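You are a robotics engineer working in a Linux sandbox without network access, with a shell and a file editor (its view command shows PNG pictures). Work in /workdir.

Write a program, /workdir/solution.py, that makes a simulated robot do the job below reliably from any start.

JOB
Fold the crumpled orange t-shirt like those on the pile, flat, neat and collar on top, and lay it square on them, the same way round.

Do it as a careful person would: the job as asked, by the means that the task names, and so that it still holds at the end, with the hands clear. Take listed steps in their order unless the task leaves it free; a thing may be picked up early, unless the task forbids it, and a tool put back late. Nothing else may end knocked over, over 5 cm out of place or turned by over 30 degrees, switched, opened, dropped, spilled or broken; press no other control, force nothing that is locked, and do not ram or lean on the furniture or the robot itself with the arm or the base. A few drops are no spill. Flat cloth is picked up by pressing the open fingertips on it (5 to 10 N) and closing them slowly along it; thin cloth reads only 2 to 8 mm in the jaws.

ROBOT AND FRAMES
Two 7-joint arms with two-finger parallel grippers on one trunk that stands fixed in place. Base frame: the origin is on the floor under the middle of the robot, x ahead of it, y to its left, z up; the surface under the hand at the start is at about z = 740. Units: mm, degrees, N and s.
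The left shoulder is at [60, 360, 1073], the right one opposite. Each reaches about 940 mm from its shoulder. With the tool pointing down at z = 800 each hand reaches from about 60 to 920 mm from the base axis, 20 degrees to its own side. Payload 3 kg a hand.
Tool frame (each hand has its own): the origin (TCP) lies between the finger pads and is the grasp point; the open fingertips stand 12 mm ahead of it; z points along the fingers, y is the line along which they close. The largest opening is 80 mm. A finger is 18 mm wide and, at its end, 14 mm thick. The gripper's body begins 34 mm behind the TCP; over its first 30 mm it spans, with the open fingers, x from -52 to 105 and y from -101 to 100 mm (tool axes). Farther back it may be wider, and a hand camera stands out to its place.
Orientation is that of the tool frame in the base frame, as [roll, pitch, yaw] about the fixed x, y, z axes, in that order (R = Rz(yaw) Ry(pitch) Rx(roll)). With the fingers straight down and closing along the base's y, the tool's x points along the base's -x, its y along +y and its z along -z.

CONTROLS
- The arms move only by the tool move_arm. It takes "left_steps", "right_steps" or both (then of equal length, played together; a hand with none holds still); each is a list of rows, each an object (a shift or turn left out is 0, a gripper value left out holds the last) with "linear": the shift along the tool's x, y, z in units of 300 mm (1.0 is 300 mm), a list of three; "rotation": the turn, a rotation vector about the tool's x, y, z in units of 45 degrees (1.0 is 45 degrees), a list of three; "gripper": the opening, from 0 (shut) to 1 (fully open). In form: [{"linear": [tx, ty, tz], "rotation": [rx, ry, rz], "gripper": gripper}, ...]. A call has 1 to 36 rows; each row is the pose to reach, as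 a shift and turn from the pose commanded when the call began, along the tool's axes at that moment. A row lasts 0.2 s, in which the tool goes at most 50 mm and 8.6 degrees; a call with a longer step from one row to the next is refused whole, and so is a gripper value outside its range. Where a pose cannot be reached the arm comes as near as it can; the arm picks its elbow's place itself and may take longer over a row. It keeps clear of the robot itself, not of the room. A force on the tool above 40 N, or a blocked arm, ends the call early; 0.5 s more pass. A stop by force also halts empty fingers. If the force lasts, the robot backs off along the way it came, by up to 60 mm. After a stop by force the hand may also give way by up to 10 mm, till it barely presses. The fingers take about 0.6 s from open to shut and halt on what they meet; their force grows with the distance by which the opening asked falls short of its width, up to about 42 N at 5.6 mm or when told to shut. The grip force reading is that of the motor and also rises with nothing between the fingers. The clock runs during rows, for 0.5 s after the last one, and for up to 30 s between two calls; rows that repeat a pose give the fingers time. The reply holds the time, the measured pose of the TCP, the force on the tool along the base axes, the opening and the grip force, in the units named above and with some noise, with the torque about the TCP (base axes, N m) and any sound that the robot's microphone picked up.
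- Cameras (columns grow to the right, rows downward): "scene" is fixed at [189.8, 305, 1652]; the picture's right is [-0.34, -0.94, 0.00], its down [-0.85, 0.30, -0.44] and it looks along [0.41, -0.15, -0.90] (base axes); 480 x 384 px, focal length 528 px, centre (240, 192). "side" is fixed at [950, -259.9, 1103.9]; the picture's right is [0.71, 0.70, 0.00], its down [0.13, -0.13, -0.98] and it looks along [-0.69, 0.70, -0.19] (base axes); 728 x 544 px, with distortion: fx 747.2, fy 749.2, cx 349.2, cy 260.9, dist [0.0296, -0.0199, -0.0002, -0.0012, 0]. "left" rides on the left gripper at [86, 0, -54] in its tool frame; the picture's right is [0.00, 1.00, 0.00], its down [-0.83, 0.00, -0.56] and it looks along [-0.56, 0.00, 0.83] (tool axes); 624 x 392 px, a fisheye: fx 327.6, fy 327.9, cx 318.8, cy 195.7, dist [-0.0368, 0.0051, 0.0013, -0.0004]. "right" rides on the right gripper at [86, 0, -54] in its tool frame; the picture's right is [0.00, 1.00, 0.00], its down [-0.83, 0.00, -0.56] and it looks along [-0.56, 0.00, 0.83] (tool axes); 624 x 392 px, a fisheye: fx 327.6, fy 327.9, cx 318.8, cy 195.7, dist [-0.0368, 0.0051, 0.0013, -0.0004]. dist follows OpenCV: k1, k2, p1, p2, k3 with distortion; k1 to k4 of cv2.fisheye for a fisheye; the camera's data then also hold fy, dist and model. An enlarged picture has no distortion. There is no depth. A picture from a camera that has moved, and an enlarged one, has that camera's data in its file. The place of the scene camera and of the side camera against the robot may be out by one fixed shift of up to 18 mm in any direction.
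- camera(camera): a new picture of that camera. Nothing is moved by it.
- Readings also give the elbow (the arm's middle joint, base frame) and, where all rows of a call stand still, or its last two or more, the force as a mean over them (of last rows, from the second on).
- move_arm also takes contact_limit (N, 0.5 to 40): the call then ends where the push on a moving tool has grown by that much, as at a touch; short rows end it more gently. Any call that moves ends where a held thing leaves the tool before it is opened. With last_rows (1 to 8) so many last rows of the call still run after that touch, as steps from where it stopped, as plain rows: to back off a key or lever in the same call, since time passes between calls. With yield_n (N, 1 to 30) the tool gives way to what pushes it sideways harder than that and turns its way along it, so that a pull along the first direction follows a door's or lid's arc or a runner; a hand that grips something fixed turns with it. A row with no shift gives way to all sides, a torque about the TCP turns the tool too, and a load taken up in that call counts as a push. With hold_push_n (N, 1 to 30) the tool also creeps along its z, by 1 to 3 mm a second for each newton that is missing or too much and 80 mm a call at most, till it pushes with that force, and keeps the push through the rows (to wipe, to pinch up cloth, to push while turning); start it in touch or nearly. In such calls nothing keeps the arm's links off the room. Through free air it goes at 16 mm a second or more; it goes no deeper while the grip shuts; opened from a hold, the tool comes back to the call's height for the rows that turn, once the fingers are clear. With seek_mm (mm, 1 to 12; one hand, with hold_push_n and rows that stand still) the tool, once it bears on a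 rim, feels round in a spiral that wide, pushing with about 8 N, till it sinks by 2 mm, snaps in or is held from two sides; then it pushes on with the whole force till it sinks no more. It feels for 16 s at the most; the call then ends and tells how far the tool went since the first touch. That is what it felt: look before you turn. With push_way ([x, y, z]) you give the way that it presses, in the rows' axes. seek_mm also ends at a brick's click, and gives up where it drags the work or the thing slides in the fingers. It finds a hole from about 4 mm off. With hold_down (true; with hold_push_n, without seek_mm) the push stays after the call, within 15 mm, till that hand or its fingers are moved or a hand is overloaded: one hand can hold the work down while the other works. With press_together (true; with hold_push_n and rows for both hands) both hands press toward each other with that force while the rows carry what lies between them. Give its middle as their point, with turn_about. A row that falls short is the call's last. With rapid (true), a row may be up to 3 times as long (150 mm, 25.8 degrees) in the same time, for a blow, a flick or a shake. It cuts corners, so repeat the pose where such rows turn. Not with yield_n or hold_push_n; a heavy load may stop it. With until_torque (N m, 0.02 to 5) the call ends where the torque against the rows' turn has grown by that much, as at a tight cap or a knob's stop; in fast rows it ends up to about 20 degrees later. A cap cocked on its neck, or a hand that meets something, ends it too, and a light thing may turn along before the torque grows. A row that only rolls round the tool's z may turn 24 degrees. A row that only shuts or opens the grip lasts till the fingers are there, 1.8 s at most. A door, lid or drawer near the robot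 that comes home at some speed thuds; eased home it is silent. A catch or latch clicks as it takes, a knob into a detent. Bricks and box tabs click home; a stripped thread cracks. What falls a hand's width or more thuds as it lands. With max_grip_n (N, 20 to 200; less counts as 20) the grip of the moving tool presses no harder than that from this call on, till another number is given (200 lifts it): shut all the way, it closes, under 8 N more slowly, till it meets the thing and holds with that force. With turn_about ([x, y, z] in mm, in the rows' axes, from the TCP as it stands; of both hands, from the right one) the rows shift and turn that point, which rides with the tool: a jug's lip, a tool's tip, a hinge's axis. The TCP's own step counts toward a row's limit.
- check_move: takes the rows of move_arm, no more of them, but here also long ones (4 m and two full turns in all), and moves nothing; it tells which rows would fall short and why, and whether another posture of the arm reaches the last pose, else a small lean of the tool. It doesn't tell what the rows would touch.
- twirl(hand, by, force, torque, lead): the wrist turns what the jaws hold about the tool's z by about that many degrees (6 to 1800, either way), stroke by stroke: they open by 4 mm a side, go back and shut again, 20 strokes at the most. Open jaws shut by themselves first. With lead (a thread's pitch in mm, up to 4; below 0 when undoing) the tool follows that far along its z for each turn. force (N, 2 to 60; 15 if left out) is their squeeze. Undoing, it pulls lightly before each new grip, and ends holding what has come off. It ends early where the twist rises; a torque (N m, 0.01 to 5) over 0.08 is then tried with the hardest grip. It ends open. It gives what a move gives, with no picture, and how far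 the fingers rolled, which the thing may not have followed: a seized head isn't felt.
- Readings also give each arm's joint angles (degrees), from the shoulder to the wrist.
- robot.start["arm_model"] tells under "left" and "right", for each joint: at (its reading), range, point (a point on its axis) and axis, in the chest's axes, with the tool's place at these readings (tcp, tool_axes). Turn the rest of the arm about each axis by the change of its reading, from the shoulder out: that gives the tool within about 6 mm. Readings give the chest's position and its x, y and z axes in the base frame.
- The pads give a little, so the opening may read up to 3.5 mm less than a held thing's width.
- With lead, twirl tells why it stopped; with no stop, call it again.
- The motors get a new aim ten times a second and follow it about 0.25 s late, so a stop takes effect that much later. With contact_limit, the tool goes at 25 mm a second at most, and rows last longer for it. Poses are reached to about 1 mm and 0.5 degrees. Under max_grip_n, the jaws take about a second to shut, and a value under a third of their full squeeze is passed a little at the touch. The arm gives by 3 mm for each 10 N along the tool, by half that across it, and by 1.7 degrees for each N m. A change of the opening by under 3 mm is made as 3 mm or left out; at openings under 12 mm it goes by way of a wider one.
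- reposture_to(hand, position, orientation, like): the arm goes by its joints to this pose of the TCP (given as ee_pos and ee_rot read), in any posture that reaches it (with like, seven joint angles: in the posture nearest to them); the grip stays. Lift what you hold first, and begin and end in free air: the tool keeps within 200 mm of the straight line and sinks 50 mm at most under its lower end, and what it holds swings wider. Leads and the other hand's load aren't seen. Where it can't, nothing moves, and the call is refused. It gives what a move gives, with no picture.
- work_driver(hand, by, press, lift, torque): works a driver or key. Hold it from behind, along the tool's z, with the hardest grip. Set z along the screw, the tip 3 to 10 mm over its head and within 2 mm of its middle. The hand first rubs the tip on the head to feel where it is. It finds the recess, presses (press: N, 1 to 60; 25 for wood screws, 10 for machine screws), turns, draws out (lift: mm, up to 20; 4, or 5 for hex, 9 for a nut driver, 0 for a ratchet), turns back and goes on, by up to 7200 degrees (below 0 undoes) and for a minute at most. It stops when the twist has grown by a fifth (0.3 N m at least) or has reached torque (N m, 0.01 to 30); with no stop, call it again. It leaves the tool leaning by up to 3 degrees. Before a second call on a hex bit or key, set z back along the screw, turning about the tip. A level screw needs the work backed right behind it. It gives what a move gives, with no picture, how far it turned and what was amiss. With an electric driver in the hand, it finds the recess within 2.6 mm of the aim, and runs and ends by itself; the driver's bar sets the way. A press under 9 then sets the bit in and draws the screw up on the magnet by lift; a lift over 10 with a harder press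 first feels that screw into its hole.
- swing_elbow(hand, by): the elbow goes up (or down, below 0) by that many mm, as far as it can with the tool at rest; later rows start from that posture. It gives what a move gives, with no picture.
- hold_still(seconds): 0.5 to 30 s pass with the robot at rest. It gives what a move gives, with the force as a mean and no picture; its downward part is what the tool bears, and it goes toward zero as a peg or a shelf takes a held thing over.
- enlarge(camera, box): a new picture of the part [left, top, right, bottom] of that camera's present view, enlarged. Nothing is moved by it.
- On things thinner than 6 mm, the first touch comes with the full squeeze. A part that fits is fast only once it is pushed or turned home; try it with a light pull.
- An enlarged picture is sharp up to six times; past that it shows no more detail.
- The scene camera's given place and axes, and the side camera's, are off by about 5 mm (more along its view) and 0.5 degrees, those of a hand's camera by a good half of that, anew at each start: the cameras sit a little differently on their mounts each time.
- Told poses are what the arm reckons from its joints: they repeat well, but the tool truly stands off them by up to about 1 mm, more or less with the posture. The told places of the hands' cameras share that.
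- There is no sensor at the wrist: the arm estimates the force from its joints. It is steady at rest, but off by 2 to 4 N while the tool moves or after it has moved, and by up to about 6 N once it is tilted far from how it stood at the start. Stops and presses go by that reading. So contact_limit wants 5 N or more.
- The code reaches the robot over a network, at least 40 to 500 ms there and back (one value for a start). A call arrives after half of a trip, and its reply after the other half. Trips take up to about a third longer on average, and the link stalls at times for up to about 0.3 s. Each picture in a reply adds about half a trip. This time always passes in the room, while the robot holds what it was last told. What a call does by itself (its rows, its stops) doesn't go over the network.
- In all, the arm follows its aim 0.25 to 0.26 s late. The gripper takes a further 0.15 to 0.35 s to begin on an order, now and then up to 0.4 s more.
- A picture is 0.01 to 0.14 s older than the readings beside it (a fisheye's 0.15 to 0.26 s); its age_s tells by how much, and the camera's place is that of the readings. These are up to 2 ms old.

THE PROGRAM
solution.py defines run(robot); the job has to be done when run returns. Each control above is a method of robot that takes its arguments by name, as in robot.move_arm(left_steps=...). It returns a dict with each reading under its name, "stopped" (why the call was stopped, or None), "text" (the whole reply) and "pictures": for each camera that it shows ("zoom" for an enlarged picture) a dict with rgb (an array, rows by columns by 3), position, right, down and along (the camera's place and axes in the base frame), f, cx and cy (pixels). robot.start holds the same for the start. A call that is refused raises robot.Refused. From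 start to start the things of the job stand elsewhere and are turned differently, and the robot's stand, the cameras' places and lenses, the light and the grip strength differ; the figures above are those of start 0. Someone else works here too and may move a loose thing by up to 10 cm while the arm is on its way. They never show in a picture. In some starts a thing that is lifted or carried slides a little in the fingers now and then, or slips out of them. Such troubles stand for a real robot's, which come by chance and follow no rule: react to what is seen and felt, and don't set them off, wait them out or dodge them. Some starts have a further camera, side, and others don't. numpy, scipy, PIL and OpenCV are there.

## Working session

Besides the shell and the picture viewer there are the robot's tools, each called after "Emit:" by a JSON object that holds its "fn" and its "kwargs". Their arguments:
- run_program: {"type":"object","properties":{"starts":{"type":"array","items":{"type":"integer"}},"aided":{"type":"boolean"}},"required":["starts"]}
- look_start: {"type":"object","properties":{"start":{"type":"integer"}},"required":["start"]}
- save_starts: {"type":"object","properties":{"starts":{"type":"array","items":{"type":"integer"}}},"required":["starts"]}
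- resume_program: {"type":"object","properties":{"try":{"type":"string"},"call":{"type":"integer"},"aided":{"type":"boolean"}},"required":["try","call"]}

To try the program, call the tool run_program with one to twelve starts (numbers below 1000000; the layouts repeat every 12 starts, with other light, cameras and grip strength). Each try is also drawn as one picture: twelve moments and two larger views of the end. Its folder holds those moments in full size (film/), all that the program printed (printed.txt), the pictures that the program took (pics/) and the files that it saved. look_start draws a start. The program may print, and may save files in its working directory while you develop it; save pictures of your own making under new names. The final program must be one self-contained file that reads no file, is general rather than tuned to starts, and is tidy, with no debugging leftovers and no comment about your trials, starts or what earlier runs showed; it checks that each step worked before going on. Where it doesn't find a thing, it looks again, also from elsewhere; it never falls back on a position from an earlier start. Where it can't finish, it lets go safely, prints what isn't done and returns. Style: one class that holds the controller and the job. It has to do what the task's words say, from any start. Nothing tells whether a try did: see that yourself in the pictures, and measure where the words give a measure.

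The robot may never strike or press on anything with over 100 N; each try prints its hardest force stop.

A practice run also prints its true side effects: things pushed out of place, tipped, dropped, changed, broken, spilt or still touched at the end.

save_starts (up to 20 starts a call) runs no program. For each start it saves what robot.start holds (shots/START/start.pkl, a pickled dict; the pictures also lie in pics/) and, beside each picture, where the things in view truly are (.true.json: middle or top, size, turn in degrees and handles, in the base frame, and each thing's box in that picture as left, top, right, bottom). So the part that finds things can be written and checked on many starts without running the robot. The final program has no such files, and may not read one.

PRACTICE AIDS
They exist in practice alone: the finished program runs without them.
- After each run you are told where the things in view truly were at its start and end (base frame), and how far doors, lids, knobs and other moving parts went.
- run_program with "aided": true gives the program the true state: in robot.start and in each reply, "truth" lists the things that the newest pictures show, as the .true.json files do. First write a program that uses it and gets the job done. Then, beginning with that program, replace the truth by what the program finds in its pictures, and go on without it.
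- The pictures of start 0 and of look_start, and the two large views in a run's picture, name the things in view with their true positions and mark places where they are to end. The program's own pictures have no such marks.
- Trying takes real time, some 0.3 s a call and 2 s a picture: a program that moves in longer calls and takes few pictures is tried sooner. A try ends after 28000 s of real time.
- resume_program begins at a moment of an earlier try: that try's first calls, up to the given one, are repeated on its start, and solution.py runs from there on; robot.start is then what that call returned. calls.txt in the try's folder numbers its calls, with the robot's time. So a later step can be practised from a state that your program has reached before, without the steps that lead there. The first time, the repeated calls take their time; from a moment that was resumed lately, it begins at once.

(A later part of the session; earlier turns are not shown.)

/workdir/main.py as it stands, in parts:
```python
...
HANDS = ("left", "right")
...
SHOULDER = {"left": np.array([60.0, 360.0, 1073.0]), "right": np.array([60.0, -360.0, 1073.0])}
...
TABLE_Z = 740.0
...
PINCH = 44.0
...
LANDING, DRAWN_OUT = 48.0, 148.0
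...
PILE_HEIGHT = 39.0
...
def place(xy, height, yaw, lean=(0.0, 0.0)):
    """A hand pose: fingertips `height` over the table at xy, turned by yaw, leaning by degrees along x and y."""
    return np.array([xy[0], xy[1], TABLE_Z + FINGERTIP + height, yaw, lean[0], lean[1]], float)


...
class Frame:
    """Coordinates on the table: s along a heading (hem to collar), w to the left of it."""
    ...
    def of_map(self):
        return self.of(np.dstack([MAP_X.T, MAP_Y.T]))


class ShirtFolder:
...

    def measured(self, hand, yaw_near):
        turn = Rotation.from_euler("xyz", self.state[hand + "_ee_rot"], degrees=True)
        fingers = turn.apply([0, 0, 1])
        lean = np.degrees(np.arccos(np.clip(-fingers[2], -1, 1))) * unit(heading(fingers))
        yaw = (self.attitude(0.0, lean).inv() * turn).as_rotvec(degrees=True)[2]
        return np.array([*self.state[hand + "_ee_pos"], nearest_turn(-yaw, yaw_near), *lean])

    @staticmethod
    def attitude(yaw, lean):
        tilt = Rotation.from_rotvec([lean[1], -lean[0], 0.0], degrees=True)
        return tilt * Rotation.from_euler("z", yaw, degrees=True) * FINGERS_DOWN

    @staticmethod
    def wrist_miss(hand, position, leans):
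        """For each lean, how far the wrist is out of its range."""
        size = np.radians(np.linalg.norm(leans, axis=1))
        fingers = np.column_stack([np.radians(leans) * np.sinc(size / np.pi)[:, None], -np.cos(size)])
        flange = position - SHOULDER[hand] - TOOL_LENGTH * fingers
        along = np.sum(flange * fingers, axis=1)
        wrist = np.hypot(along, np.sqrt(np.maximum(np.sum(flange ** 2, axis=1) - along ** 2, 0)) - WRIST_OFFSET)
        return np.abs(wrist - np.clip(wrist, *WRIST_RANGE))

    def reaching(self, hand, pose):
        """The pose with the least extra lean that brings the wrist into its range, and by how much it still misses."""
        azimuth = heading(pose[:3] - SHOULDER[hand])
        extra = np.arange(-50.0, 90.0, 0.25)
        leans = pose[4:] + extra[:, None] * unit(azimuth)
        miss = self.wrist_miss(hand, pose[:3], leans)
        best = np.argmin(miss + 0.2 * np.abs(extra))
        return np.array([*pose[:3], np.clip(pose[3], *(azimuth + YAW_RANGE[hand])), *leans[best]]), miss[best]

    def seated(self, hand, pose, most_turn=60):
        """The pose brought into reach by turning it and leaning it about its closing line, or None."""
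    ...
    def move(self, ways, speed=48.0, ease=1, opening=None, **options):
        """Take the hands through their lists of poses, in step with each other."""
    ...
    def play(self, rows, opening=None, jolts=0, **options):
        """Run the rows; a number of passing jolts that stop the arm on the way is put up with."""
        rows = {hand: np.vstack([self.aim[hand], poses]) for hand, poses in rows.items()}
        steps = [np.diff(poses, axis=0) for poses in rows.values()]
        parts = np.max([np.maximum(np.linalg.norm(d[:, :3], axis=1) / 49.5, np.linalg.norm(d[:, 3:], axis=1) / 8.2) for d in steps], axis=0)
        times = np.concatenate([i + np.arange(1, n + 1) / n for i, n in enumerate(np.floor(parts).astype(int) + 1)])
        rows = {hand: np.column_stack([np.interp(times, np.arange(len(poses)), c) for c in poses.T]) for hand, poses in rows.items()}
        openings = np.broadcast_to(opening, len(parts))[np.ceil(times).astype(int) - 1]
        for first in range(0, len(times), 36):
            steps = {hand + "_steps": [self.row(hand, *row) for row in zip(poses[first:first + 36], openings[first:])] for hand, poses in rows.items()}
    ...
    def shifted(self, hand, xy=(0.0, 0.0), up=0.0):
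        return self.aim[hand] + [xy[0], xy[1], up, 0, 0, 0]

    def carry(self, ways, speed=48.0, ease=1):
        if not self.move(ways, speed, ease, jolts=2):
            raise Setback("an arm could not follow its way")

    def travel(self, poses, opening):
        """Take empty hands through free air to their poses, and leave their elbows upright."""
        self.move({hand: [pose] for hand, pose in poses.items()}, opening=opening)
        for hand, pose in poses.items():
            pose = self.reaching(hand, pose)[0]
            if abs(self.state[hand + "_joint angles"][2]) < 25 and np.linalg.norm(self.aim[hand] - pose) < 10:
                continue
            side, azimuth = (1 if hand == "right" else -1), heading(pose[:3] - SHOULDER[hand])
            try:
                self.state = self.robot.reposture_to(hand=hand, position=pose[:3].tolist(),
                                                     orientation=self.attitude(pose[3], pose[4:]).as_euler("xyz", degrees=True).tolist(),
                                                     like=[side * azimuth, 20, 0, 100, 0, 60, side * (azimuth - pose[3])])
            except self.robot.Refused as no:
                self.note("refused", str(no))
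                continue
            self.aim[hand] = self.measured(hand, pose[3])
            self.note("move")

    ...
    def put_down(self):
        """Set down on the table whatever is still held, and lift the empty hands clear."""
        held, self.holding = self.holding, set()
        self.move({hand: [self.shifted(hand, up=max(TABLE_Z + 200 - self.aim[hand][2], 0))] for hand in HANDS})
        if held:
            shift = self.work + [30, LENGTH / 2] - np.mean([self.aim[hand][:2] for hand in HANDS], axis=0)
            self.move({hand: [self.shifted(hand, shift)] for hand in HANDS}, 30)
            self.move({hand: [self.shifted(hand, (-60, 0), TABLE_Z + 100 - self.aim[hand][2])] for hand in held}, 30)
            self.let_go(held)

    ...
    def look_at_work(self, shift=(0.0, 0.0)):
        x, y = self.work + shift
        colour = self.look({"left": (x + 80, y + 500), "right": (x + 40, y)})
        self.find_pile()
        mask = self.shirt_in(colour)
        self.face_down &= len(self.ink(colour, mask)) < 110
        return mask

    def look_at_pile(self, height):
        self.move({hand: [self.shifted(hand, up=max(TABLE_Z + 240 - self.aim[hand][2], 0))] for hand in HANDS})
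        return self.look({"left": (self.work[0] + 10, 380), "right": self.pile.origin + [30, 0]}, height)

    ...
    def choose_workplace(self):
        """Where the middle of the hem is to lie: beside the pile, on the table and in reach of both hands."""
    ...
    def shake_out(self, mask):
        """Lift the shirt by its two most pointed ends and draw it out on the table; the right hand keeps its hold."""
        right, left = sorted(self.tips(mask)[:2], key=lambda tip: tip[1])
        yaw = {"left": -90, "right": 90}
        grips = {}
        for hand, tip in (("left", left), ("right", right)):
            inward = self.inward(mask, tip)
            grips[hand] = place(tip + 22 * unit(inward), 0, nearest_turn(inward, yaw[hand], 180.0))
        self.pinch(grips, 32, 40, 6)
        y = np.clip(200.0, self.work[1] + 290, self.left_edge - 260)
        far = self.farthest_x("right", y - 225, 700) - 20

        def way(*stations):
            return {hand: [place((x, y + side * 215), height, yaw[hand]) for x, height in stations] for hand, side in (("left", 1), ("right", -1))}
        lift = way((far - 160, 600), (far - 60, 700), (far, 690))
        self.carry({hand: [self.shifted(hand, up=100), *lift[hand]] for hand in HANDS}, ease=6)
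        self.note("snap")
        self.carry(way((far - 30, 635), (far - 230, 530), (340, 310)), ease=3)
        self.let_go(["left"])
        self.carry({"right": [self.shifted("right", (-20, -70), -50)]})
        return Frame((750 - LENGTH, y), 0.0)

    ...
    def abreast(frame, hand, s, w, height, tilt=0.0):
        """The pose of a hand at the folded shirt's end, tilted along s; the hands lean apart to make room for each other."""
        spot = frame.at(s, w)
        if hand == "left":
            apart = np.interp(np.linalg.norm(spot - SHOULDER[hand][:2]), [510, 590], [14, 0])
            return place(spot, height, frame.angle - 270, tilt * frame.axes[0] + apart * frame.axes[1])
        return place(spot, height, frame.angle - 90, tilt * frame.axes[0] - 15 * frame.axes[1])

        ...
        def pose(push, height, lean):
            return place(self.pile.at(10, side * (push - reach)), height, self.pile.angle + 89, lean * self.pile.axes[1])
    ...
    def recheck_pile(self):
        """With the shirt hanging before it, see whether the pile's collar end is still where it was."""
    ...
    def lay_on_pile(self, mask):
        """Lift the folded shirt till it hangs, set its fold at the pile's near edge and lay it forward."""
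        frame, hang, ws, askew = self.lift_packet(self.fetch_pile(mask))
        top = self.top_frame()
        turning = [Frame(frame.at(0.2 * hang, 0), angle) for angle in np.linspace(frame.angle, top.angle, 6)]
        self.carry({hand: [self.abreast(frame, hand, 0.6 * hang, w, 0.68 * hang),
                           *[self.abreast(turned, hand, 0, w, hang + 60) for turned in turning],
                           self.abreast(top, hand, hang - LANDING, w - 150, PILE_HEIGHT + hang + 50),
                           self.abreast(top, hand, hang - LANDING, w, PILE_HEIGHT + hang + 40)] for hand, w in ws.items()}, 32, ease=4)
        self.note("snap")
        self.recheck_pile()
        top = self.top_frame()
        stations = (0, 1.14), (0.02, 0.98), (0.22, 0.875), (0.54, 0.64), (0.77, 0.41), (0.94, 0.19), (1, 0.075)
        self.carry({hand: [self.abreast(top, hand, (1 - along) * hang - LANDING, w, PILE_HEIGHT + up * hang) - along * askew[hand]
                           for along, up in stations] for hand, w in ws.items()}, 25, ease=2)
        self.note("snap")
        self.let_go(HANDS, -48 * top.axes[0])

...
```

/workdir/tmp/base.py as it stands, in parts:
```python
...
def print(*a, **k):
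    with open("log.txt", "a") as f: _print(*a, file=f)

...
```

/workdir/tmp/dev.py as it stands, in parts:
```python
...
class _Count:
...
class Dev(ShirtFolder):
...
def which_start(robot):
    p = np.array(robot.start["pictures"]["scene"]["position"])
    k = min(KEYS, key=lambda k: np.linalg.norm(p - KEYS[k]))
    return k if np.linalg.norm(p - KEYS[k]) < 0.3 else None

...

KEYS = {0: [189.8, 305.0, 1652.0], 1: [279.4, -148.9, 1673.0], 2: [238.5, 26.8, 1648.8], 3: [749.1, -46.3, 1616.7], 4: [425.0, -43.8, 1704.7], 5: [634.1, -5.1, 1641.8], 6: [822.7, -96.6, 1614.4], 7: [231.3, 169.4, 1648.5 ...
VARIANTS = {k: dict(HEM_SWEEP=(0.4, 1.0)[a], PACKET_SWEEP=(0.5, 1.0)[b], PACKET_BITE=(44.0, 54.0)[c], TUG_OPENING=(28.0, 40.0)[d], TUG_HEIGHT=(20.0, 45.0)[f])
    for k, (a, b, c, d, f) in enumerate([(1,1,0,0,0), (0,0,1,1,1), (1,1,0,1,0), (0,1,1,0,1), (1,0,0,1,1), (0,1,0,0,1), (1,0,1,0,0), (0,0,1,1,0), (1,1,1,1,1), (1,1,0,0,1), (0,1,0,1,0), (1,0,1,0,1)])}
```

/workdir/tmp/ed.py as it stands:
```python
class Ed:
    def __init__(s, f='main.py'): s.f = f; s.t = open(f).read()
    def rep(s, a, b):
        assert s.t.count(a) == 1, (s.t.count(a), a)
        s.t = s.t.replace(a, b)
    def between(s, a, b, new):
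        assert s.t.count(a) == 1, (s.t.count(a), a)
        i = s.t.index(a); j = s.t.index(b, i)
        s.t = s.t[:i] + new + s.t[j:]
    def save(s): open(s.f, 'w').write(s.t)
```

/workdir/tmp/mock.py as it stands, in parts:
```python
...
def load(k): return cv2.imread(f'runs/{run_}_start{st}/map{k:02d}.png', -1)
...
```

```bash
cd /workdir && head -50 runs/022_start1/log.txt | cut -c1-260; grep -n "pile \|table\|work\|packet" runs/020_start0/log.txt runs/020_start10/log.txt | cut -c1-200
```

```text
variant {'TABLE_Z': 860.0, 'PX': 435, 'PY': 135, 'PA': 92, 'PP': (475, -94)}
work [442.5 147. ]
  #1 t=3.5 (2) l[462,647,1412] F[0,3,0] o80.1 j[-25,49,128,-40] r[422,147,1412] F[0,2,1] o80.1 j[28,47,100,58]
  #2 t=4.9 (2) l[462,647,1412] F[0,3,-1] o80.1 j[-25,49,128,-40] r[422,146,1413] F[0,0,3] o80.1 j[8,48,100,55]
pile [475. -94.] 0.0 [354. 280.]
STEP fold_in_half 1 True
packet [435. 136.] 92.0 649.0 272.0 0.0
corners [   0. -114.] [ -1. 114.]
corners [ 649. -110.] [649. 110.]
  #3 t=10.6 (5) l[549,153,954] F[0,1,1] o47.9 j[0,122,58,-160] r[320,146,953] F[0,2,1] o47.9 j[14,126,40,82]
  #4 t=11.6 (6) l[548,155,894] F[1,2,-1] o47.9 j[0,124,50,-160] r[321,146,894] F[0,2,1] o47.9 j[9,127,33,87]
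  #5 t=14.1 (7) l[549,154,873] F[0,1,0] o47.9 j[0,124,47,-160] r[321,146,872] F[1,3,2] o47.9 j[8,127,31,89]
dip left -0.6
dip right -1.9
  #6 t=14.9 (7) l[548,154,874] F[0,2,-2] o47.9 j[1,124,46,-162] r[321,146,872] F[-1,2,2] o47.9 j[9,126,33,89]
  #7 t=17.3 (8) l[549,164,874] F[-1,1,-1] o0.0 j[1,125,46,-163] r[320,155,872] F[0,3,2] o0.0 j[9,124,34,89]
  #8 t=18.2 (9) l[549,164,873] F[-2,1,-1] o0.0 j[1,125,46,-163] r[320,155,872] F[0,3,2] o0.0 j[9,124,34,89]
draw 372.3 230.0 0.0
  #9 t=22.8 (11) l[557,-104,1101] F[1,3,-1] o0.0 j[8,82,75,-133] r[329,-113,1101] F[0,3,2] o0.0 j[0,160,50,62]
  #10 t=26.1 (13) l[547,204,1079] F[-2,1,1] o0.0 j[-2,121,67,-162] r[319,196,1078] F[0,1,1] o0.0 j[9,109,58,76]
corners [277. -97.] [277. 123.]
  #11 t=29.6 (15) l[523,377,890] F[1,1,1] o0.0 j[-21,134,50,-184] r[304,370,891] F[-2,2,2] o0.0 j[6,71,56,84]
  #12 t=31.0 (15) l[523,377,890] F[1,1,1] o39.9 j[-21,134,50,-184] r[304,370,891] F[-2,2,2] o39.9 j[6,71,56,84]
  #13 t=32.8 (16) l[522,424,891] F[-1,1,0] o39.9 j[-23,134,51,-188] r[303,405,891] F[1,3,1] o39.9 j[31,52,70,89] !! ['right hand SHORT: row 2 (row 2: the arm would meet the other arm; short by 12.0 mm and 0.0 degrees)']
work [443.4 146. ]
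  #14 t=38.3 (19) l[466,645,1413] F[0,0,0] o80.1 j[-39,46,130,-43] r[424,144,1410] F[1,1,0] o80.1 j[53,50,99,62]
  #15 t=40.1 (20) l[464,646,1412] F[1,1,0] o80.1 j[-9,47,129,-38] r[424,145,1410] F[1,2,0] o80.1 j[53,50,99,62]
  #16 t=42.3 (21) l[464,646,1412] F[0,2,-2] o80.1 j[-9,47,129,-38] r[423,146,1412] F[2,0,2] o80.1 j[9,47,101,55]
pile [475. -94.] 0.0 [354. 280.]
STEP lay_on_pile 1 True
  #17 t=43.4 (21) l[464,646,1412] F[0,2,-1] o80.1 j[-9,48,128,-38] r[423,146,1412] F[1,1,1] o80.1 j[9,48,100,55]
  #18 t=46.0 (22) l[394,381,1411] F[-1,2,0] o80.1 j[6,82,129,-6] r[446,-94,1411] F[-1,1,0] o80.1 j[3,52,131,36]
pile [475. -94.] 0.0 [354. 280.]
aside 0 8.0
packet [423.6  88.3] 92.0 325.0 273.0 0.0
corners [ 325. -110.] [324. 110.]
  #19 t=55.2 (27) l[513,398,1004] F[0,1,-1] o59.8 j[-67,131,67,-164] r[318,336,1016] F[1,0,0] o59.8 j[-91,67,90,43] !! ['right hand SHORT: row 22 (row 22: the arm would meet the other arm; short by 17.0 mm and 1.0 degrees)']
refused it found no way there; nothing moved
refused it found no way there; nothing moved
  #22 t=56.4 (28) l[512,398,1001] F[0,1,0] o59.8 j[-68,131,67,-165] r[316,341,1005] F[0,0,0] o59.8 j[-90,67,89,44] !! ['left hand SHORT: row 1 (row 1: the arm would meet the other arm; short by 16.0 mm and 2.0 degrees)', 'right hand SHORT: row 1 (row 1: the ar
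SETBACK an arm could not follow its way
  #23 t=57.4 (29) l[513,397,1060] F[2,2,-1] o59.8 j[-62,126,76,-160] r[318,340,1061] F[0,3,2] o59.8 j[-93,61,94,45]
  #24 t=62.8 (31) l[422,688,1413] F[0,0,-1] o80.1 j[-65,48,130,-55] r[381,189,1413] F[1,0,2] o80.1 j[-90,42,114,46]
  #25 t=65.0 (32) l[421,689,1412] F[-1,1,0] o80.1 j[-20,48,130,-47] r[381,189,1412] F[-1,-1,1] o80.1 j[-91,42,114,46]
  #26 t=68.7 (34) l[421,689,1412] F[0,0,1] o80.1 j[-20,48,130,-47] r[381,188,1412] F[1,0,0] o80.1 j[4,47,98,60]
pile [475. -94.] 0.0 [354. 280.]
STEP lay_on_pile 1 True
  #27 t=69.7 (35) l[421,689,1412] F[-1,0,2] o80.1 j[-20,48,130,-47] r[381,188,1411] F[0,1,-1] o80.1 j[4,48,97,59]
  #28 t=72.5 (36) l[394,381,1412] F[0,2,0] o80.1 j[1,82,130,-4] r[445,-94,1412] F[-3,0,0] o80.1 j[-4,52,131,36]
pile [475. -94.] 0.0 [354. 280.]
runs/020_start0/log.txt:3:table 270.0 922.0 -380.0
runs/020_start0/log.txt:4:pile [477. -95.] 0.0 (354.0, 282.0)
runs/020_start0/log.txt:5:work [420. 156.]
runs/020_start0/log.txt:67:packet [413. 150.] 90.8 664.0 276.4 1.5
runs/020_start0/log.txt:94:pile [477. -95.] 0.0 (354.0, 282.0)
runs/020_start0/log.txt:96:packet [400.  111.3] 89.0 334.0 284.3 6.0
runs/020_start10/log.txt:3:table 272.0 922.0 -380.0
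runs/020_start10/log.txt:4:pile [476. -95.] 0.0 (356.0, 282.0)
runs/020_start10/log.txt:5:work [422. 156.]
runs/020_start10/log.txt:65:packet [405.7 154.6] 89.6 666.0 277.1 0.6
```

```bash
cd /workdir && cat > tmp/arms.py <<'EOF'
import sys,re,pickle,numpy as np
from scipy.spatial.transform import Rotation as R
st=pickle.load(open('shots/0/start.pkl','rb'))
M=st['arm_model']; CH=np.array([0,0,1073.])
def fk(h,q):
    m=M[h]; J=m['joints'] if 'joints' in m else m
    P=[np.array(j['point'],float) for j in J]+[np.array(m['tcp'],float)]
    A=[np.array(j['axis'],float) for j in J]; T=np.array(m['tool_axes'],float)
    for i,j in enumerate(J):
        r=R.from_rotvec(A[i]*np.radians(q[i]-j['at']))
        for k in range(i+1,8): P[k]=P[i]+r.apply(P[k]-P[i])
        for k in range(i+1,7): A[k]=r.apply(A[k])
        T=r.apply(T)
    return np.array(P)+CH,np.array(A),T
if __name__=='__main__':
    print(M['left'])
EOF
python tmp/arms.py; python - <<'EOF'
import pickle,numpy as np
for s in (22,24,34,36):
    d=pickle.load(open(f'/workdir/shots/{s}/start.pkl','rb')); print(s,list(d['pictures']['scene']['position']))
EOF
```

```text
{'at': [-21.95, -19.91, 1.17, 145.37, 0.63, 54.91, -20.81], 'range': [[-164.0, 164.0], [-99.0, 99.0], [-164.0, 164.0], [6.0, 174.0], [-164.0, 164.0], [-33.0, 179.0], [-209.0, 119.0]], 'point': [[60.0, 360.0, 0.0], [60.0, 360.0, 0.0], [-39.8, 319.8, 297.1], [32.8, 347.2, 325.2], [369.4, 476.5, 169.6], [369.4, 476.5, 169.6], [450.9, 507.9, 62.0]], 'axis': [[0.0, 0.0, -1.0], [-0.3737, 0.9275, 0.0], [0.3158, 0.1273, -0.9403], [-0.3558, 0.9345, 0.007], [-0.7597, -0.2936, 0.5802], [-0.3618, 0.9323, -0.002], [0.0055, 0.0042, 1.0]], 'slides': [False, False, False, False, False, False, False], 'tcp': [450.3, 507.5, -38.0], 'tool_axes': [[-1.0, -0.0069, 0.0055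], [-0.0069, 1.0, -0.0042], [-0.0055, -0.0042, -1.0]]}
22 [np.float64(223.1), np.float64(176.8), np.float64(1632.3)]
24 [np.float64(490.8), np.float64(287.1), np.float64(1631.5)]
34 [np.float64(570.1), np.float64(291.5), np.float64(1631.1)]
36 [np.float64(539.3), np.float64(304.8), np.float64(1586.7)]
```

```bash
cd /workdir && cat > tmp/arms.py <<'EOF'
import sys,re,pickle,numpy as np
from scipy.spatial.transform import Rotation as R
st=pickle.load(open('shots/0/start.pkl','rb'))
M=st['arm_model']; CH=np.array([0,0,1073.])
def fk(h,q):
    m=M[h]
    P=[np.array(p,float) for p in m['point']]+[np.array(m['tcp'],float)]
    A=[np.array(a,float) for a in m['axis']]; T=np.array(m['tool_axes'],float)
    for i in range(7):
        r=R.from_rotvec(A[i]*np.radians(q[i]-m['at'][i]))
        for k in range(i+1,8): P[k]=P[i]+r.apply(P[k]-P[i])
        for k in range(i+1,7): A[k]=r.apply(A[k])
        T=r.apply(T)
    return np.array(P)+CH,np.array(A),T
def segs(h,q):
    P,A,T=fk(h,q); tcp=P[7]
    return dict(base=(P[0]-[0,0,200],P[0]),j2=(P[1]-80*A[1],P[1]+80*A[1]),upper=(P[1],P[2]),elbow=(P[3]-60*A[3],P[3]+60*A[3]),fore=(P[4]+384*A[4]*np.sign((P[3]-P[4])@A[4]),P[4]),wrist=(P[5],P[6]),l7=(P[6]-40*T[2],tcp-100*T[2]),
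      hand=(tcp-65*T[2]-70*T[1],tcp-65*T[2]+70*T[1]),cam=(tcp-70*T[2],tcp-60*T[2]+86*T[0]))
def closest(ql,qr,n=3):
    a,b=segs('left',ql),segs('right',qr); t=np.linspace(0,1,15)[:,None]; out=[]
    for i,(p,q) in a.items():
        for j,(r,s) in b.items():
            out.append((int(np.linalg.norm((p+t*(q-p))[:,None]-(r+t*(s-r))[None],axis=2).min()),i,j))
    return sorted(out)[:n]
if __name__=='__main__':
    for st_ in sys.argv[2].split(','):
      t=open(f'runs/{sys.argv[1]}_start{st_}/full.txt').read().split('--- #')[1:]
      for blk in t[:int(sys.argv[3])]:
        s={k:eval(v) for k,v in re.findall(r'^(\w+(?: angles)?): (\[.*\]|[-\d.]+)$',blk,re.M)}
        c=closest(s['left_joint angles'],s['right_joint angles'])
        if c[0][0]<215: print(st_,blk.split()[0],'MEET' if 'other arm' in blk else '    ',np.int32(s['left_ee_pos']),np.int32(s['right_ee_pos']),int(s['left_joint angles'][2]),int(s['right_joint angles'][2]),c)
EOF
python tmp/arms.py 022 0,1 30
```

```text
0 2      [558 149 953] [333 150 953] 14 17 [(214, 'fore', 'l7'), (228, 'fore', 'wrist'), (228, 'wrist', 'l7')]
0 9      [ 558  200 1077] [ 333  201 1078] 100 12 [(174, 'j2', 'cam'), (197, 'fore', 'l7'), (203, 'j2', 'hand')]
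0 10 MEET [554 370 901] [336 359 922] 84 69 [(153, 'j2', 'cam'), (163, 'j2', 'l7'), (166, 'j2', 'wrist')]
0 11 MEET [ 554  371 1059] [ 336  360 1030] 101 71 [(100, 'j2', 'cam'), (176, 'upper', 'cam'), (178, 'base', 'cam')]
0 17 MEET [ 512  394 1086] [ 366  265 1087] -51 -48 [(160, 'hand', 'hand'), (183, 'cam', 'hand'), (189, 'wrist', 'hand')]
0 18      [555 395 967] [ 366  264 1088] 7 -48 [(150, 'fore', 'l7'), (151, 'fore', 'hand'), (169, 'fore', 'wrist')]
0 20 MEET [554 394 923] [346 350 969] 16 29 [(185, 'j2', 'cam'), (187, 'base', 'cam'), (187, 'fore', 'l7')]
0 21      [ 554  394 1060] [ 346  350 1058] 16 29 [(171, 'j2', 'cam'), (173, 'fore', 'fore'), (173, 'fore', 'wrist')]
0 27 MEET [ 536  392 1013] [ 348  344 1014] -72 -62 [(126, 'j2', 'cam'), (184, 'j2', 'wrist'), (186, 'fore', 'l7')]
0 30 MEET [555 396 907] [336 388 925] -56 39 [(166, 'j2', 'cam'), (170, 'j2', 'l7'), (173, 'j2', 'wrist')]
0 31      [ 555  395 1060] [ 337  386 1059] -65 44 [(106, 'j2', 'cam'), (172, 'fore', 'fore'), (172, 'fore', 'wrist')]
1 10      [ 546  204 1078] [ 318  196 1078] -1 9 [(177, 'fore', 'l7'), (196, 'fore', 'wrist'), (211, 'j2', 'cam')]
1 11      [523 377 890] [303 369 890] -21 5 [(145, 'base', 'cam'), (195, 'upper', 'fore'), (195, 'upper', 'wrist')]
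1 12      [523 377 890] [303 369 890] -21 5 [(145, 'base', 'cam'), (195, 'upper', 'fore'), (195, 'upper', 'wrist')]
1 13 MEET [522 424 890] [302 405 890] -23 30 [(150, 'base', 'cam'), (189, 'upper', 'fore'), (189, 'upper', 'wrist')]
1 19 MEET [ 512  397 1003] [ 318  335 1016] -67 -91 [(111, 'j2', 'cam'), (164, 'base', 'cam'), (164, 'upper', 'cam')]
1 22 MEET [ 512  397 1000] [ 316  340 1005] -67 -90 [(107, 'j2', 'cam'), (160, 'base', 'cam'), (162, 'upper', 'cam')]
1 23      [ 513  396 1059] [ 317  340 1060] -61 -92 [(113, 'j2', 'cam'), (164, 'base', 'cam'), (164, 'upper', 'cam')]
1 29 MEET [ 514  395 1006] [ 318  347 1004] -54 -45 [(123, 'j2', 'cam'), (162, 'base', 'cam'), (164, 'upper', 'cam')]
1 32 MEET [516 394 972] [309 367 958] -55 61 [(127, 'j2', 'cam'), (153, 'base', 'cam'), (161, 'j2', 'l7')]
1 33      [ 516  394 1059] [ 310  367 1060] -51 60 [(106, 'j2', 'cam'), (154, 'base', 'cam'), (154, 'upper', 'cam')]
1 34 MEET [ 514  403 1074] [ 310  365 1063] -50 60 [(110, 'j2', 'cam'), (155, 'base', 'cam'), (155, 'upper', 'cam')]
```

```bash
cd /workdir && cat runs/02[02]_start*/full.txt | grep -v -E "^(left_|right_|time:|chest|---)" | sed -E 's/-?[0-9]+(\.[0-9]+)?/N/g' | cut -c1-260 | sort | uniq -c | sort -rn | head -40
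```

```text
   1885 right joints allow a turn about the tool's z of: [N, N]
   1771 left joints allow a turn about the tool's z of: [N, N]
    414 stops so far: N, the hardest at N N
    414 stops so far: N
    246 hardest press of base, trunk or arm so far: N N
    105 stopped in row N (right hand): the force on the tool passed its limit at N N (the readings are from after the stop); the commanded pose is now the measured one
     68 right hand out of reach, approached as far as the arm can: row N (row N: the arm would meet the other arm; short by N mm and N degrees)
     54 stopped in row N (left hand): the force on the tool changed by as much as was asked; the commanded pose now lies on the row's line, as far along as the tool got
     52 stopped in row N (right hand): the force on the tool changed by as much as was asked; the commanded pose now lies on the row's line, as far along as the tool got
     34 the right upper arm leant on something, up to N N
     25 left hand out of reach, approached as far as the arm can: row N (row N: the arm would meet the other arm; short by N mm and N degrees)
     23 stopped (right hand): the force on the tool passed its limit at N N (the readings are from after the stop); the commanded pose is now the measured one
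     18 stopped in row N (left hand): the arm was blocked (arm near the other arm); the commanded pose is now the measured one
     14 the right forearm leant on something, up to N N
     10 stopped in row N (right hand): the arm was blocked (upper arm on something outside); the commanded pose is now the measured one
      9 the left forearm leant on something, up to N N
      6 stopped in row N (right hand): the arm was blocked; the commanded pose is now the measured one
      6 stopped in row N (right hand): the arm was blocked (forearm on something outside); the commanded pose is now the measured one
      2 left hand out of reach, approached as far as the arm can: row N (row N: joint N at its end (N is at the shoulder); short by N mm and N degrees)
      1 stopped in row N (right hand): the arm was blocked (hand on the other arm); the commanded pose is now the measured one
```

```bash
cd /workdir && cp main.py tmp/main_v6a.py && cat > tmp/e1.py <<'EOF'
import sys; sys.path.insert(0,'tmp')
from ed import Ed
e=Ed()
e.rep('''        """Run the rows; a number of passing jolts that stop the arm on the way is put up with."""''',
      '''        """Run the rows; so many times, they go on after a passing jolt or a halt near the other arm."""''')
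e.rep('''            jolt = re.search(r"row (\\d+).*force", self.state["stopped"] or "")''',
      '''            jolt = re.search(r"row (\\d+).*(passed its limit|(meet|near) the other arm)", self.state["text"])''')
e.rep('''        self.move({hand: [pose] for hand, pose in poses.items()}, opening=opening)
''','''        self.move({hand: [self.aside(hand, self.aim[hand]), self.aside(hand, pose), pose] for hand, pose in poses.items()}, ease=2, opening=opening)
''')
e.rep('''    def travel(self, poses, opening):''','''    @staticmethod
    def aside(hand, pose):
        """The pose from which a hand slips in under the other arm; elsewhere, the pose itself."""
        other = SHOULDER[hand][:2] * [1, -1]
        return pose - [0, np.sign(other[1]) * 1.5 * max(400 - np.linalg.norm(pose[:2] - other), 0), 0, 0, 0, 0]

    def rise(self, hands, height):
        low = [hand for hand in hands if self.aim[hand][2] < TABLE_Z + height]
        if low:
            self.move({hand: [self.shifted(hand, up=TABLE_Z + height - self.aim[hand][2])] for hand in low})

    def raise_elbows(self):
        for hand in HANDS:
            if abs(self.state[hand + "_joint angles"][2]) > 30:
                self.state = self.robot.swing_elbow(hand=hand, by=300)
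                self.note("move")

    def travel(self, poses, opening):''')
e.rep('''        """Take empty hands through free air to their poses, and leave their elbows upright."""
''','''        """Take empty hands through free air to their poses, and leave their elbows upright."""
        self.rise(poses, 70)
''')
e.rep('''        self.move({hand: [self.shifted(hand, up=max(TABLE_Z + 200 - self.aim[hand][2], 0))] for hand in HANDS})
''','''        self.rise(HANDS, 170)
''')
e.rep('''        self.move({hand: [self.shifted(hand, up=max(TABLE_Z + 240 - self.aim[hand][2], 0))] for hand in HANDS})
''','''        self.rise(HANDS, 240)
''')
e.between('''        self.carry({hand: [self.abreast(frame, hand, 0.6 * hang, w, 0.68 * hang),''','''        self.note("snap")
        self.recheck_pile()''','''        self.carry({hand: [self.abreast(frame, hand, 0.6 * hang, w, 0.68 * hang),
                           *[self.abreast(turned, hand, 0, w, hang + 60) for turned in turning]] for hand, w in ws.items()}, 32, ease=3)
        self.raise_elbows()
        self.carry({hand: [self.abreast(top, hand, hang - LANDING, w - 150, PILE_HEIGHT + hang + 50),
                           self.abreast(top, hand, hang - LANDING, w, PILE_HEIGHT + hang + 40)] for hand, w in ws.items()}, 32, ease=4)
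''')
e.save()
e=Ed('tmp/dev.py')
e.rep("19: [467.2, -0.5, 1659.9]}","19: [467.2, -0.5, 1659.9], 22: [223.1,176.8,1632.3], 24: [490.8,287.1,1631.5], 34: [570.1,291.5,1631.1], 36: [539.3,304.8,1586.7]}")
e.t=e.t[:e.t.index("VARIANTS = {k: dict(HEM")]+"VARIANTS = {}\n"
e.save()
EOF
python tmp/e1.py
cat > tmp/probe_arms.py <<'EOF'

MOST_STEPS = 3
class P(Dev):
    k2 = 5; fake = False
    def note(s, tag, *w):
        if tag == 'draw': s.draw = int(w[0])
        if tag not in ('snap', 'hands', 'map', 'end'): Dev.note(s, tag, *w)
    def orange_share(s, *a): return 0
    def strip_flaw(s, m): return 0
    def pinch(s, grips, opening=PINCH, thickness=12.0, force=9.0, least=1.0, sweep=0.0):
        Dev.pinch(s, grips, opening, thickness, force if not s.fake else 0, -1, sweep); s.holding = set(); s.held = True
    def let_go(s, *a): Dev.let_go(s, *a); s.k2 += 1; s.held = False
    def glance(s, hands, height):
        if not s.fake: return Dev.glance(s, hands, height)
        d = getattr(s, 'draw', 0)
        a, b = Frame((PX, PY - d), PA).of_map()
        m = (a > 0) & (a < 664) & (abs(b) < 137)
        if s.k2 > 5: m &= a > 328
        a, b = s.pile.of_map()
        m = (m if s.k2 < 7 else False) | ((abs(a) < 178) & (abs(b) < 141))
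        s.col = np.where(m[..., None], np.float32([200, 100, 50]), np.float32([200, 200, 200]))
        if s.k2 >= 7: s.col[(abs(a - (-90 if s.k2 == 7 else 10)) < 10) & (abs(b) < 66)] = (100, 60, 55)
        return s.col
    def merged(s, h): return s.col if s.fake else Dev.merged(s, h)
    def survey(s):
        Dev.survey(s); s.choose_workplace(); s.look_at_work()
        s.pinch({"left": place(s.middle, 0, -90)}, 70, 50, 6)
        s.move({"left": [s.shifted("left", up=300), place((740, 760), 330, -90), place((760, 760), 80, -90)]}, ease=2)
        s.let_go(["left"]); s.k2 = 5; s.fake = True
        s.face_down = True; s.flips = 1
VARIANTS = {0: dict(PX=445, PY=140, PA=90), 10: dict(PX=425, PY=140, PA=88), 12: dict(PX=435, PY=140, PA=92), 22: dict(PX=415, PY=140, PA=91), 24: dict(PX=470, PY=140, PA=89), 34: dict(PX=455, PY=140, PA=92)}
def run(robot):
    v = VARIANTS.get(which_start(robot), {}); globals().update(v)
    f = P(_Count(robot)); f.note("variant", v); f.run()
EOF
cat main.py tmp/dev.py tmp/probe_arms.py > solution.py; python -c "import solution"
```

```text
(no output)
```

Emit:
{"fn": "run_program", "kwargs": {"starts": [0,10,12,22,24,34], "aided": true}}

```text
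start 0: the program ran to its end; ended at 154 s after 55 calls; force stops 0; side effects: none; picture: runs/024_start0/film.png
truly, at the start (base frame, mm): orange t-shirt middle [465.0, 389.0, 768.0], its own corners (two of the hem, then the upper outer ends) [[378.0, 175.0, 745.0], [296.0, 610.0, 742.0], [575.0, 418.0, 745.0], [549.0, 347.0, 741.0]], the middle of its top edge [528.0, 412.0, 779.0], 27% lying open; folded orange t-shirt middle [480.0, -94.0, 769.0], turned -89.0 degrees; folded orange t-shirt middle [486.0, -102.0, 749.0], turned -91.0 degrees
truly, at the end (base frame, mm): orange t-shirt middle [762.0, 746.0, 780.0], its own corners (two of the hem, then the upper outer ends) [[645.0, 759.0, 745.0], [735.0, 842.0, 742.0], [781.0, 824.0, 741.0], [725.0, 613.0, 741.0]], the middle of its top edge [791.0, 717.0, 748.0], 15% lying open; folded orange t-shirt middle [480.0, -94.0, 769.0], turned -89.0 degrees; folded orange t-shirt middle [486.0, -102.0, 749.0], turned -91.0 degrees
Trying again: an arm could not follow its way
Trying again: an arm could not follow its way
Not done: the shirt could not be folded

start 10: the program ran to its end; ended at 135 s after 54 calls; force stops 0; side effects: none; picture: runs/024_start10/film.png
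truly, at the start (base frame, mm): orange t-shirt middle [478.0, 388.0, 768.0], its own corners (two of the hem, then the upper outer ends) [[401.0, 171.0, 745.0], [300.0, 601.0, 742.0], [587.0, 422.0, 745.0], [563.0, 350.0, 741.0]], the middle of its top edge [539.0, 414.0, 779.0], 26% lying open; folded orange t-shirt middle [480.0, -94.0, 769.0], turned -89.0 degrees; folded orange t-shirt middle [486.0, -102.0, 749.0], turned -91.0 degrees
truly, at the end (base frame, mm): orange t-shirt middle [753.0, 747.0, 778.0], its own corners (two of the hem, then the upper outer ends) [[667.0, 754.0, 742.0], [714.0, 860.0, 742.0], [760.0, 814.0, 741.0], [724.0, 620.0, 741.0]], the middle of its top edge [800.0, 736.0, 746.0], 14% lying open; folded orange t-shirt middle [480.0, -94.0, 769.0], turned -89.0 degrees; folded orange t-shirt middle [486.0, -102.0, 749.0], turned -91.0 degrees
Trying again: an arm could not follow its way
Trying again: an arm could not follow its way
Not done: the shirt could not be folded

start 12: the program ran to its end; ended at 142 s after 57 calls; force stops 0; side effects: none; picture: runs/024_start12/film.png
truly, at the start (base frame, mm): orange t-shirt middle [465.0, 389.0, 768.0], its own corners (two of the hem, then the upper outer ends) [[378.0, 175.0, 745.0], [296.0, 610.0, 742.0], [575.0, 418.0, 745.0], [549.0, 347.0, 741.0]], the middle of its top edge [528.0, 412.0, 779.0], 27% lying open; folded orange t-shirt middle [480.0, -94.0, 769.0], turned -89.0 degrees; folded orange t-shirt middle [486.0, -102.0, 749.0], turned -91.0 degrees
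truly, at the end (base frame, mm): orange t-shirt middle [754.0, 744.0, 779.0], its own corners (two of the hem, then the upper outer ends) [[634.0, 768.0, 748.0], [718.0, 871.0, 741.0], [776.0, 819.0, 741.0], [682.0, 592.0, 742.0]], the middle of its top edge [773.0, 721.0, 750.0], 15% lying open; folded orange t-shirt middle [480.0, -94.0, 769.0], turned -89.0 degrees; folded orange t-shirt middle [486.0, -102.0, 749.0], turned -91.0 degrees
Trying again: an arm could not follow its way
Trying again: an arm could not follow its way
Not done: the shirt could not be folded

start 22: the program ran to its end; ended at 149 s after 52 calls; force stops 0; side effects: none; picture: runs/024_start22/film.png
truly, at the start (base frame, mm): orange t-shirt middle [477.0, 388.0, 768.0], its own corners (two of the hem, then the upper outer ends) [[400.0, 171.0, 745.0], [300.0, 602.0, 742.0], [587.0, 422.0, 745.0], [563.0, 350.0, 741.0]], the middle of its top edge [539.0, 414.0, 779.0], 26% lying open; folded orange t-shirt middle [480.0, -94.0, 769.0], turned -89.0 degrees; folded orange t-shirt middle [486.0, -102.0, 749.0], turned -91.0 degrees
truly, at the end (base frame, mm): orange t-shirt middle [751.0, 744.0, 779.0], its own corners (two of the hem, then the upper outer ends) [[639.0, 750.0, 751.0], [725.0, 871.0, 742.0], [762.0, 820.0, 741.0], [716.0, 603.0, 741.0]], the middle of its top edge [778.0, 725.0, 757.0], 14% lying open
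Trying again: an arm could not follow its way
Trying again: a hand could not get down to the shirt
Not done: the shirt could not be folded

start 24: the program ran to its end; ended at 151 s after 54 calls; force stops 0; side effects: gate is still touched; picture: runs/024_start24/film.png
truly, at the start (base frame, mm): orange t-shirt middle [464.0, 389.0, 768.0], its own corners (two of the hem, then the upper outer ends) [[378.0, 175.0, 745.0], [296.0, 610.0, 742.0], [575.0, 418.0, 745.0], [549.0, 347.0, 741.0]], the middle of its top edge [527.0, 412.0, 779.0], 27% lying open; folded orange t-shirt middle [480.0, -94.0, 769.0], turned -89.0 degrees; folded orange t-shirt middle [486.0, -102.0, 749.0], turned -91.0 degrees
truly, at the end (base frame, mm): orange t-shirt middle [770.0, 741.0, 778.0], its own corners (two of the hem, then the upper outer ends) [[682.0, 700.0, 741.0], [732.0, 858.0, 742.0], [759.0, 810.0, 741.0], [721.0, 625.0, 742.0]], the middle of its top edge [794.0, 746.0, 744.0], 13% lying open; folded orange t-shirt middle [480.0, -94.0, 769.0], turned -89.0 degrees; folded orange t-shirt middle [486.0, -102.0, 749.0], turned -91.0 degrees
Trying again: an arm could not follow its way
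Trying again: an arm could not follow its way
Not done: the shirt could not be folded

start 34: the program ran to its end; ended at 194 s after 73 calls; force stops 1, the hardest at 40 N; side effects: none; picture: runs/024_start34/film.png
truly, at the start (base frame, mm): orange t-shirt middle [478.0, 388.0, 768.0], its own corners (two of the hem, then the upper outer ends) [[401.0, 171.0, 745.0], [300.0, 601.0, 742.0], [587.0, 422.0, 745.0], [563.0, 350.0, 741.0]], the middle of its top edge [539.0, 414.0, 779.0], 26% lying open; folded orange t-shirt middle [480.0, -94.0, 769.0], turned -89.0 degrees; folded orange t-shirt middle [486.0, -102.0, 749.0], turned -91.0 degrees
truly, at the end (base frame, mm): orange t-shirt middle [757.0, 746.0, 782.0], its own corners (two of the hem, then the upper outer ends) [[727.0, 764.0, 747.0], [718.0, 868.0, 742.0], [775.0, 830.0, 741.0], [708.0, 704.0, 741.0]], the middle of its top edge [821.0, 758.0, 742.0], 12% lying open
Trying again: an arm could not follow its way
```

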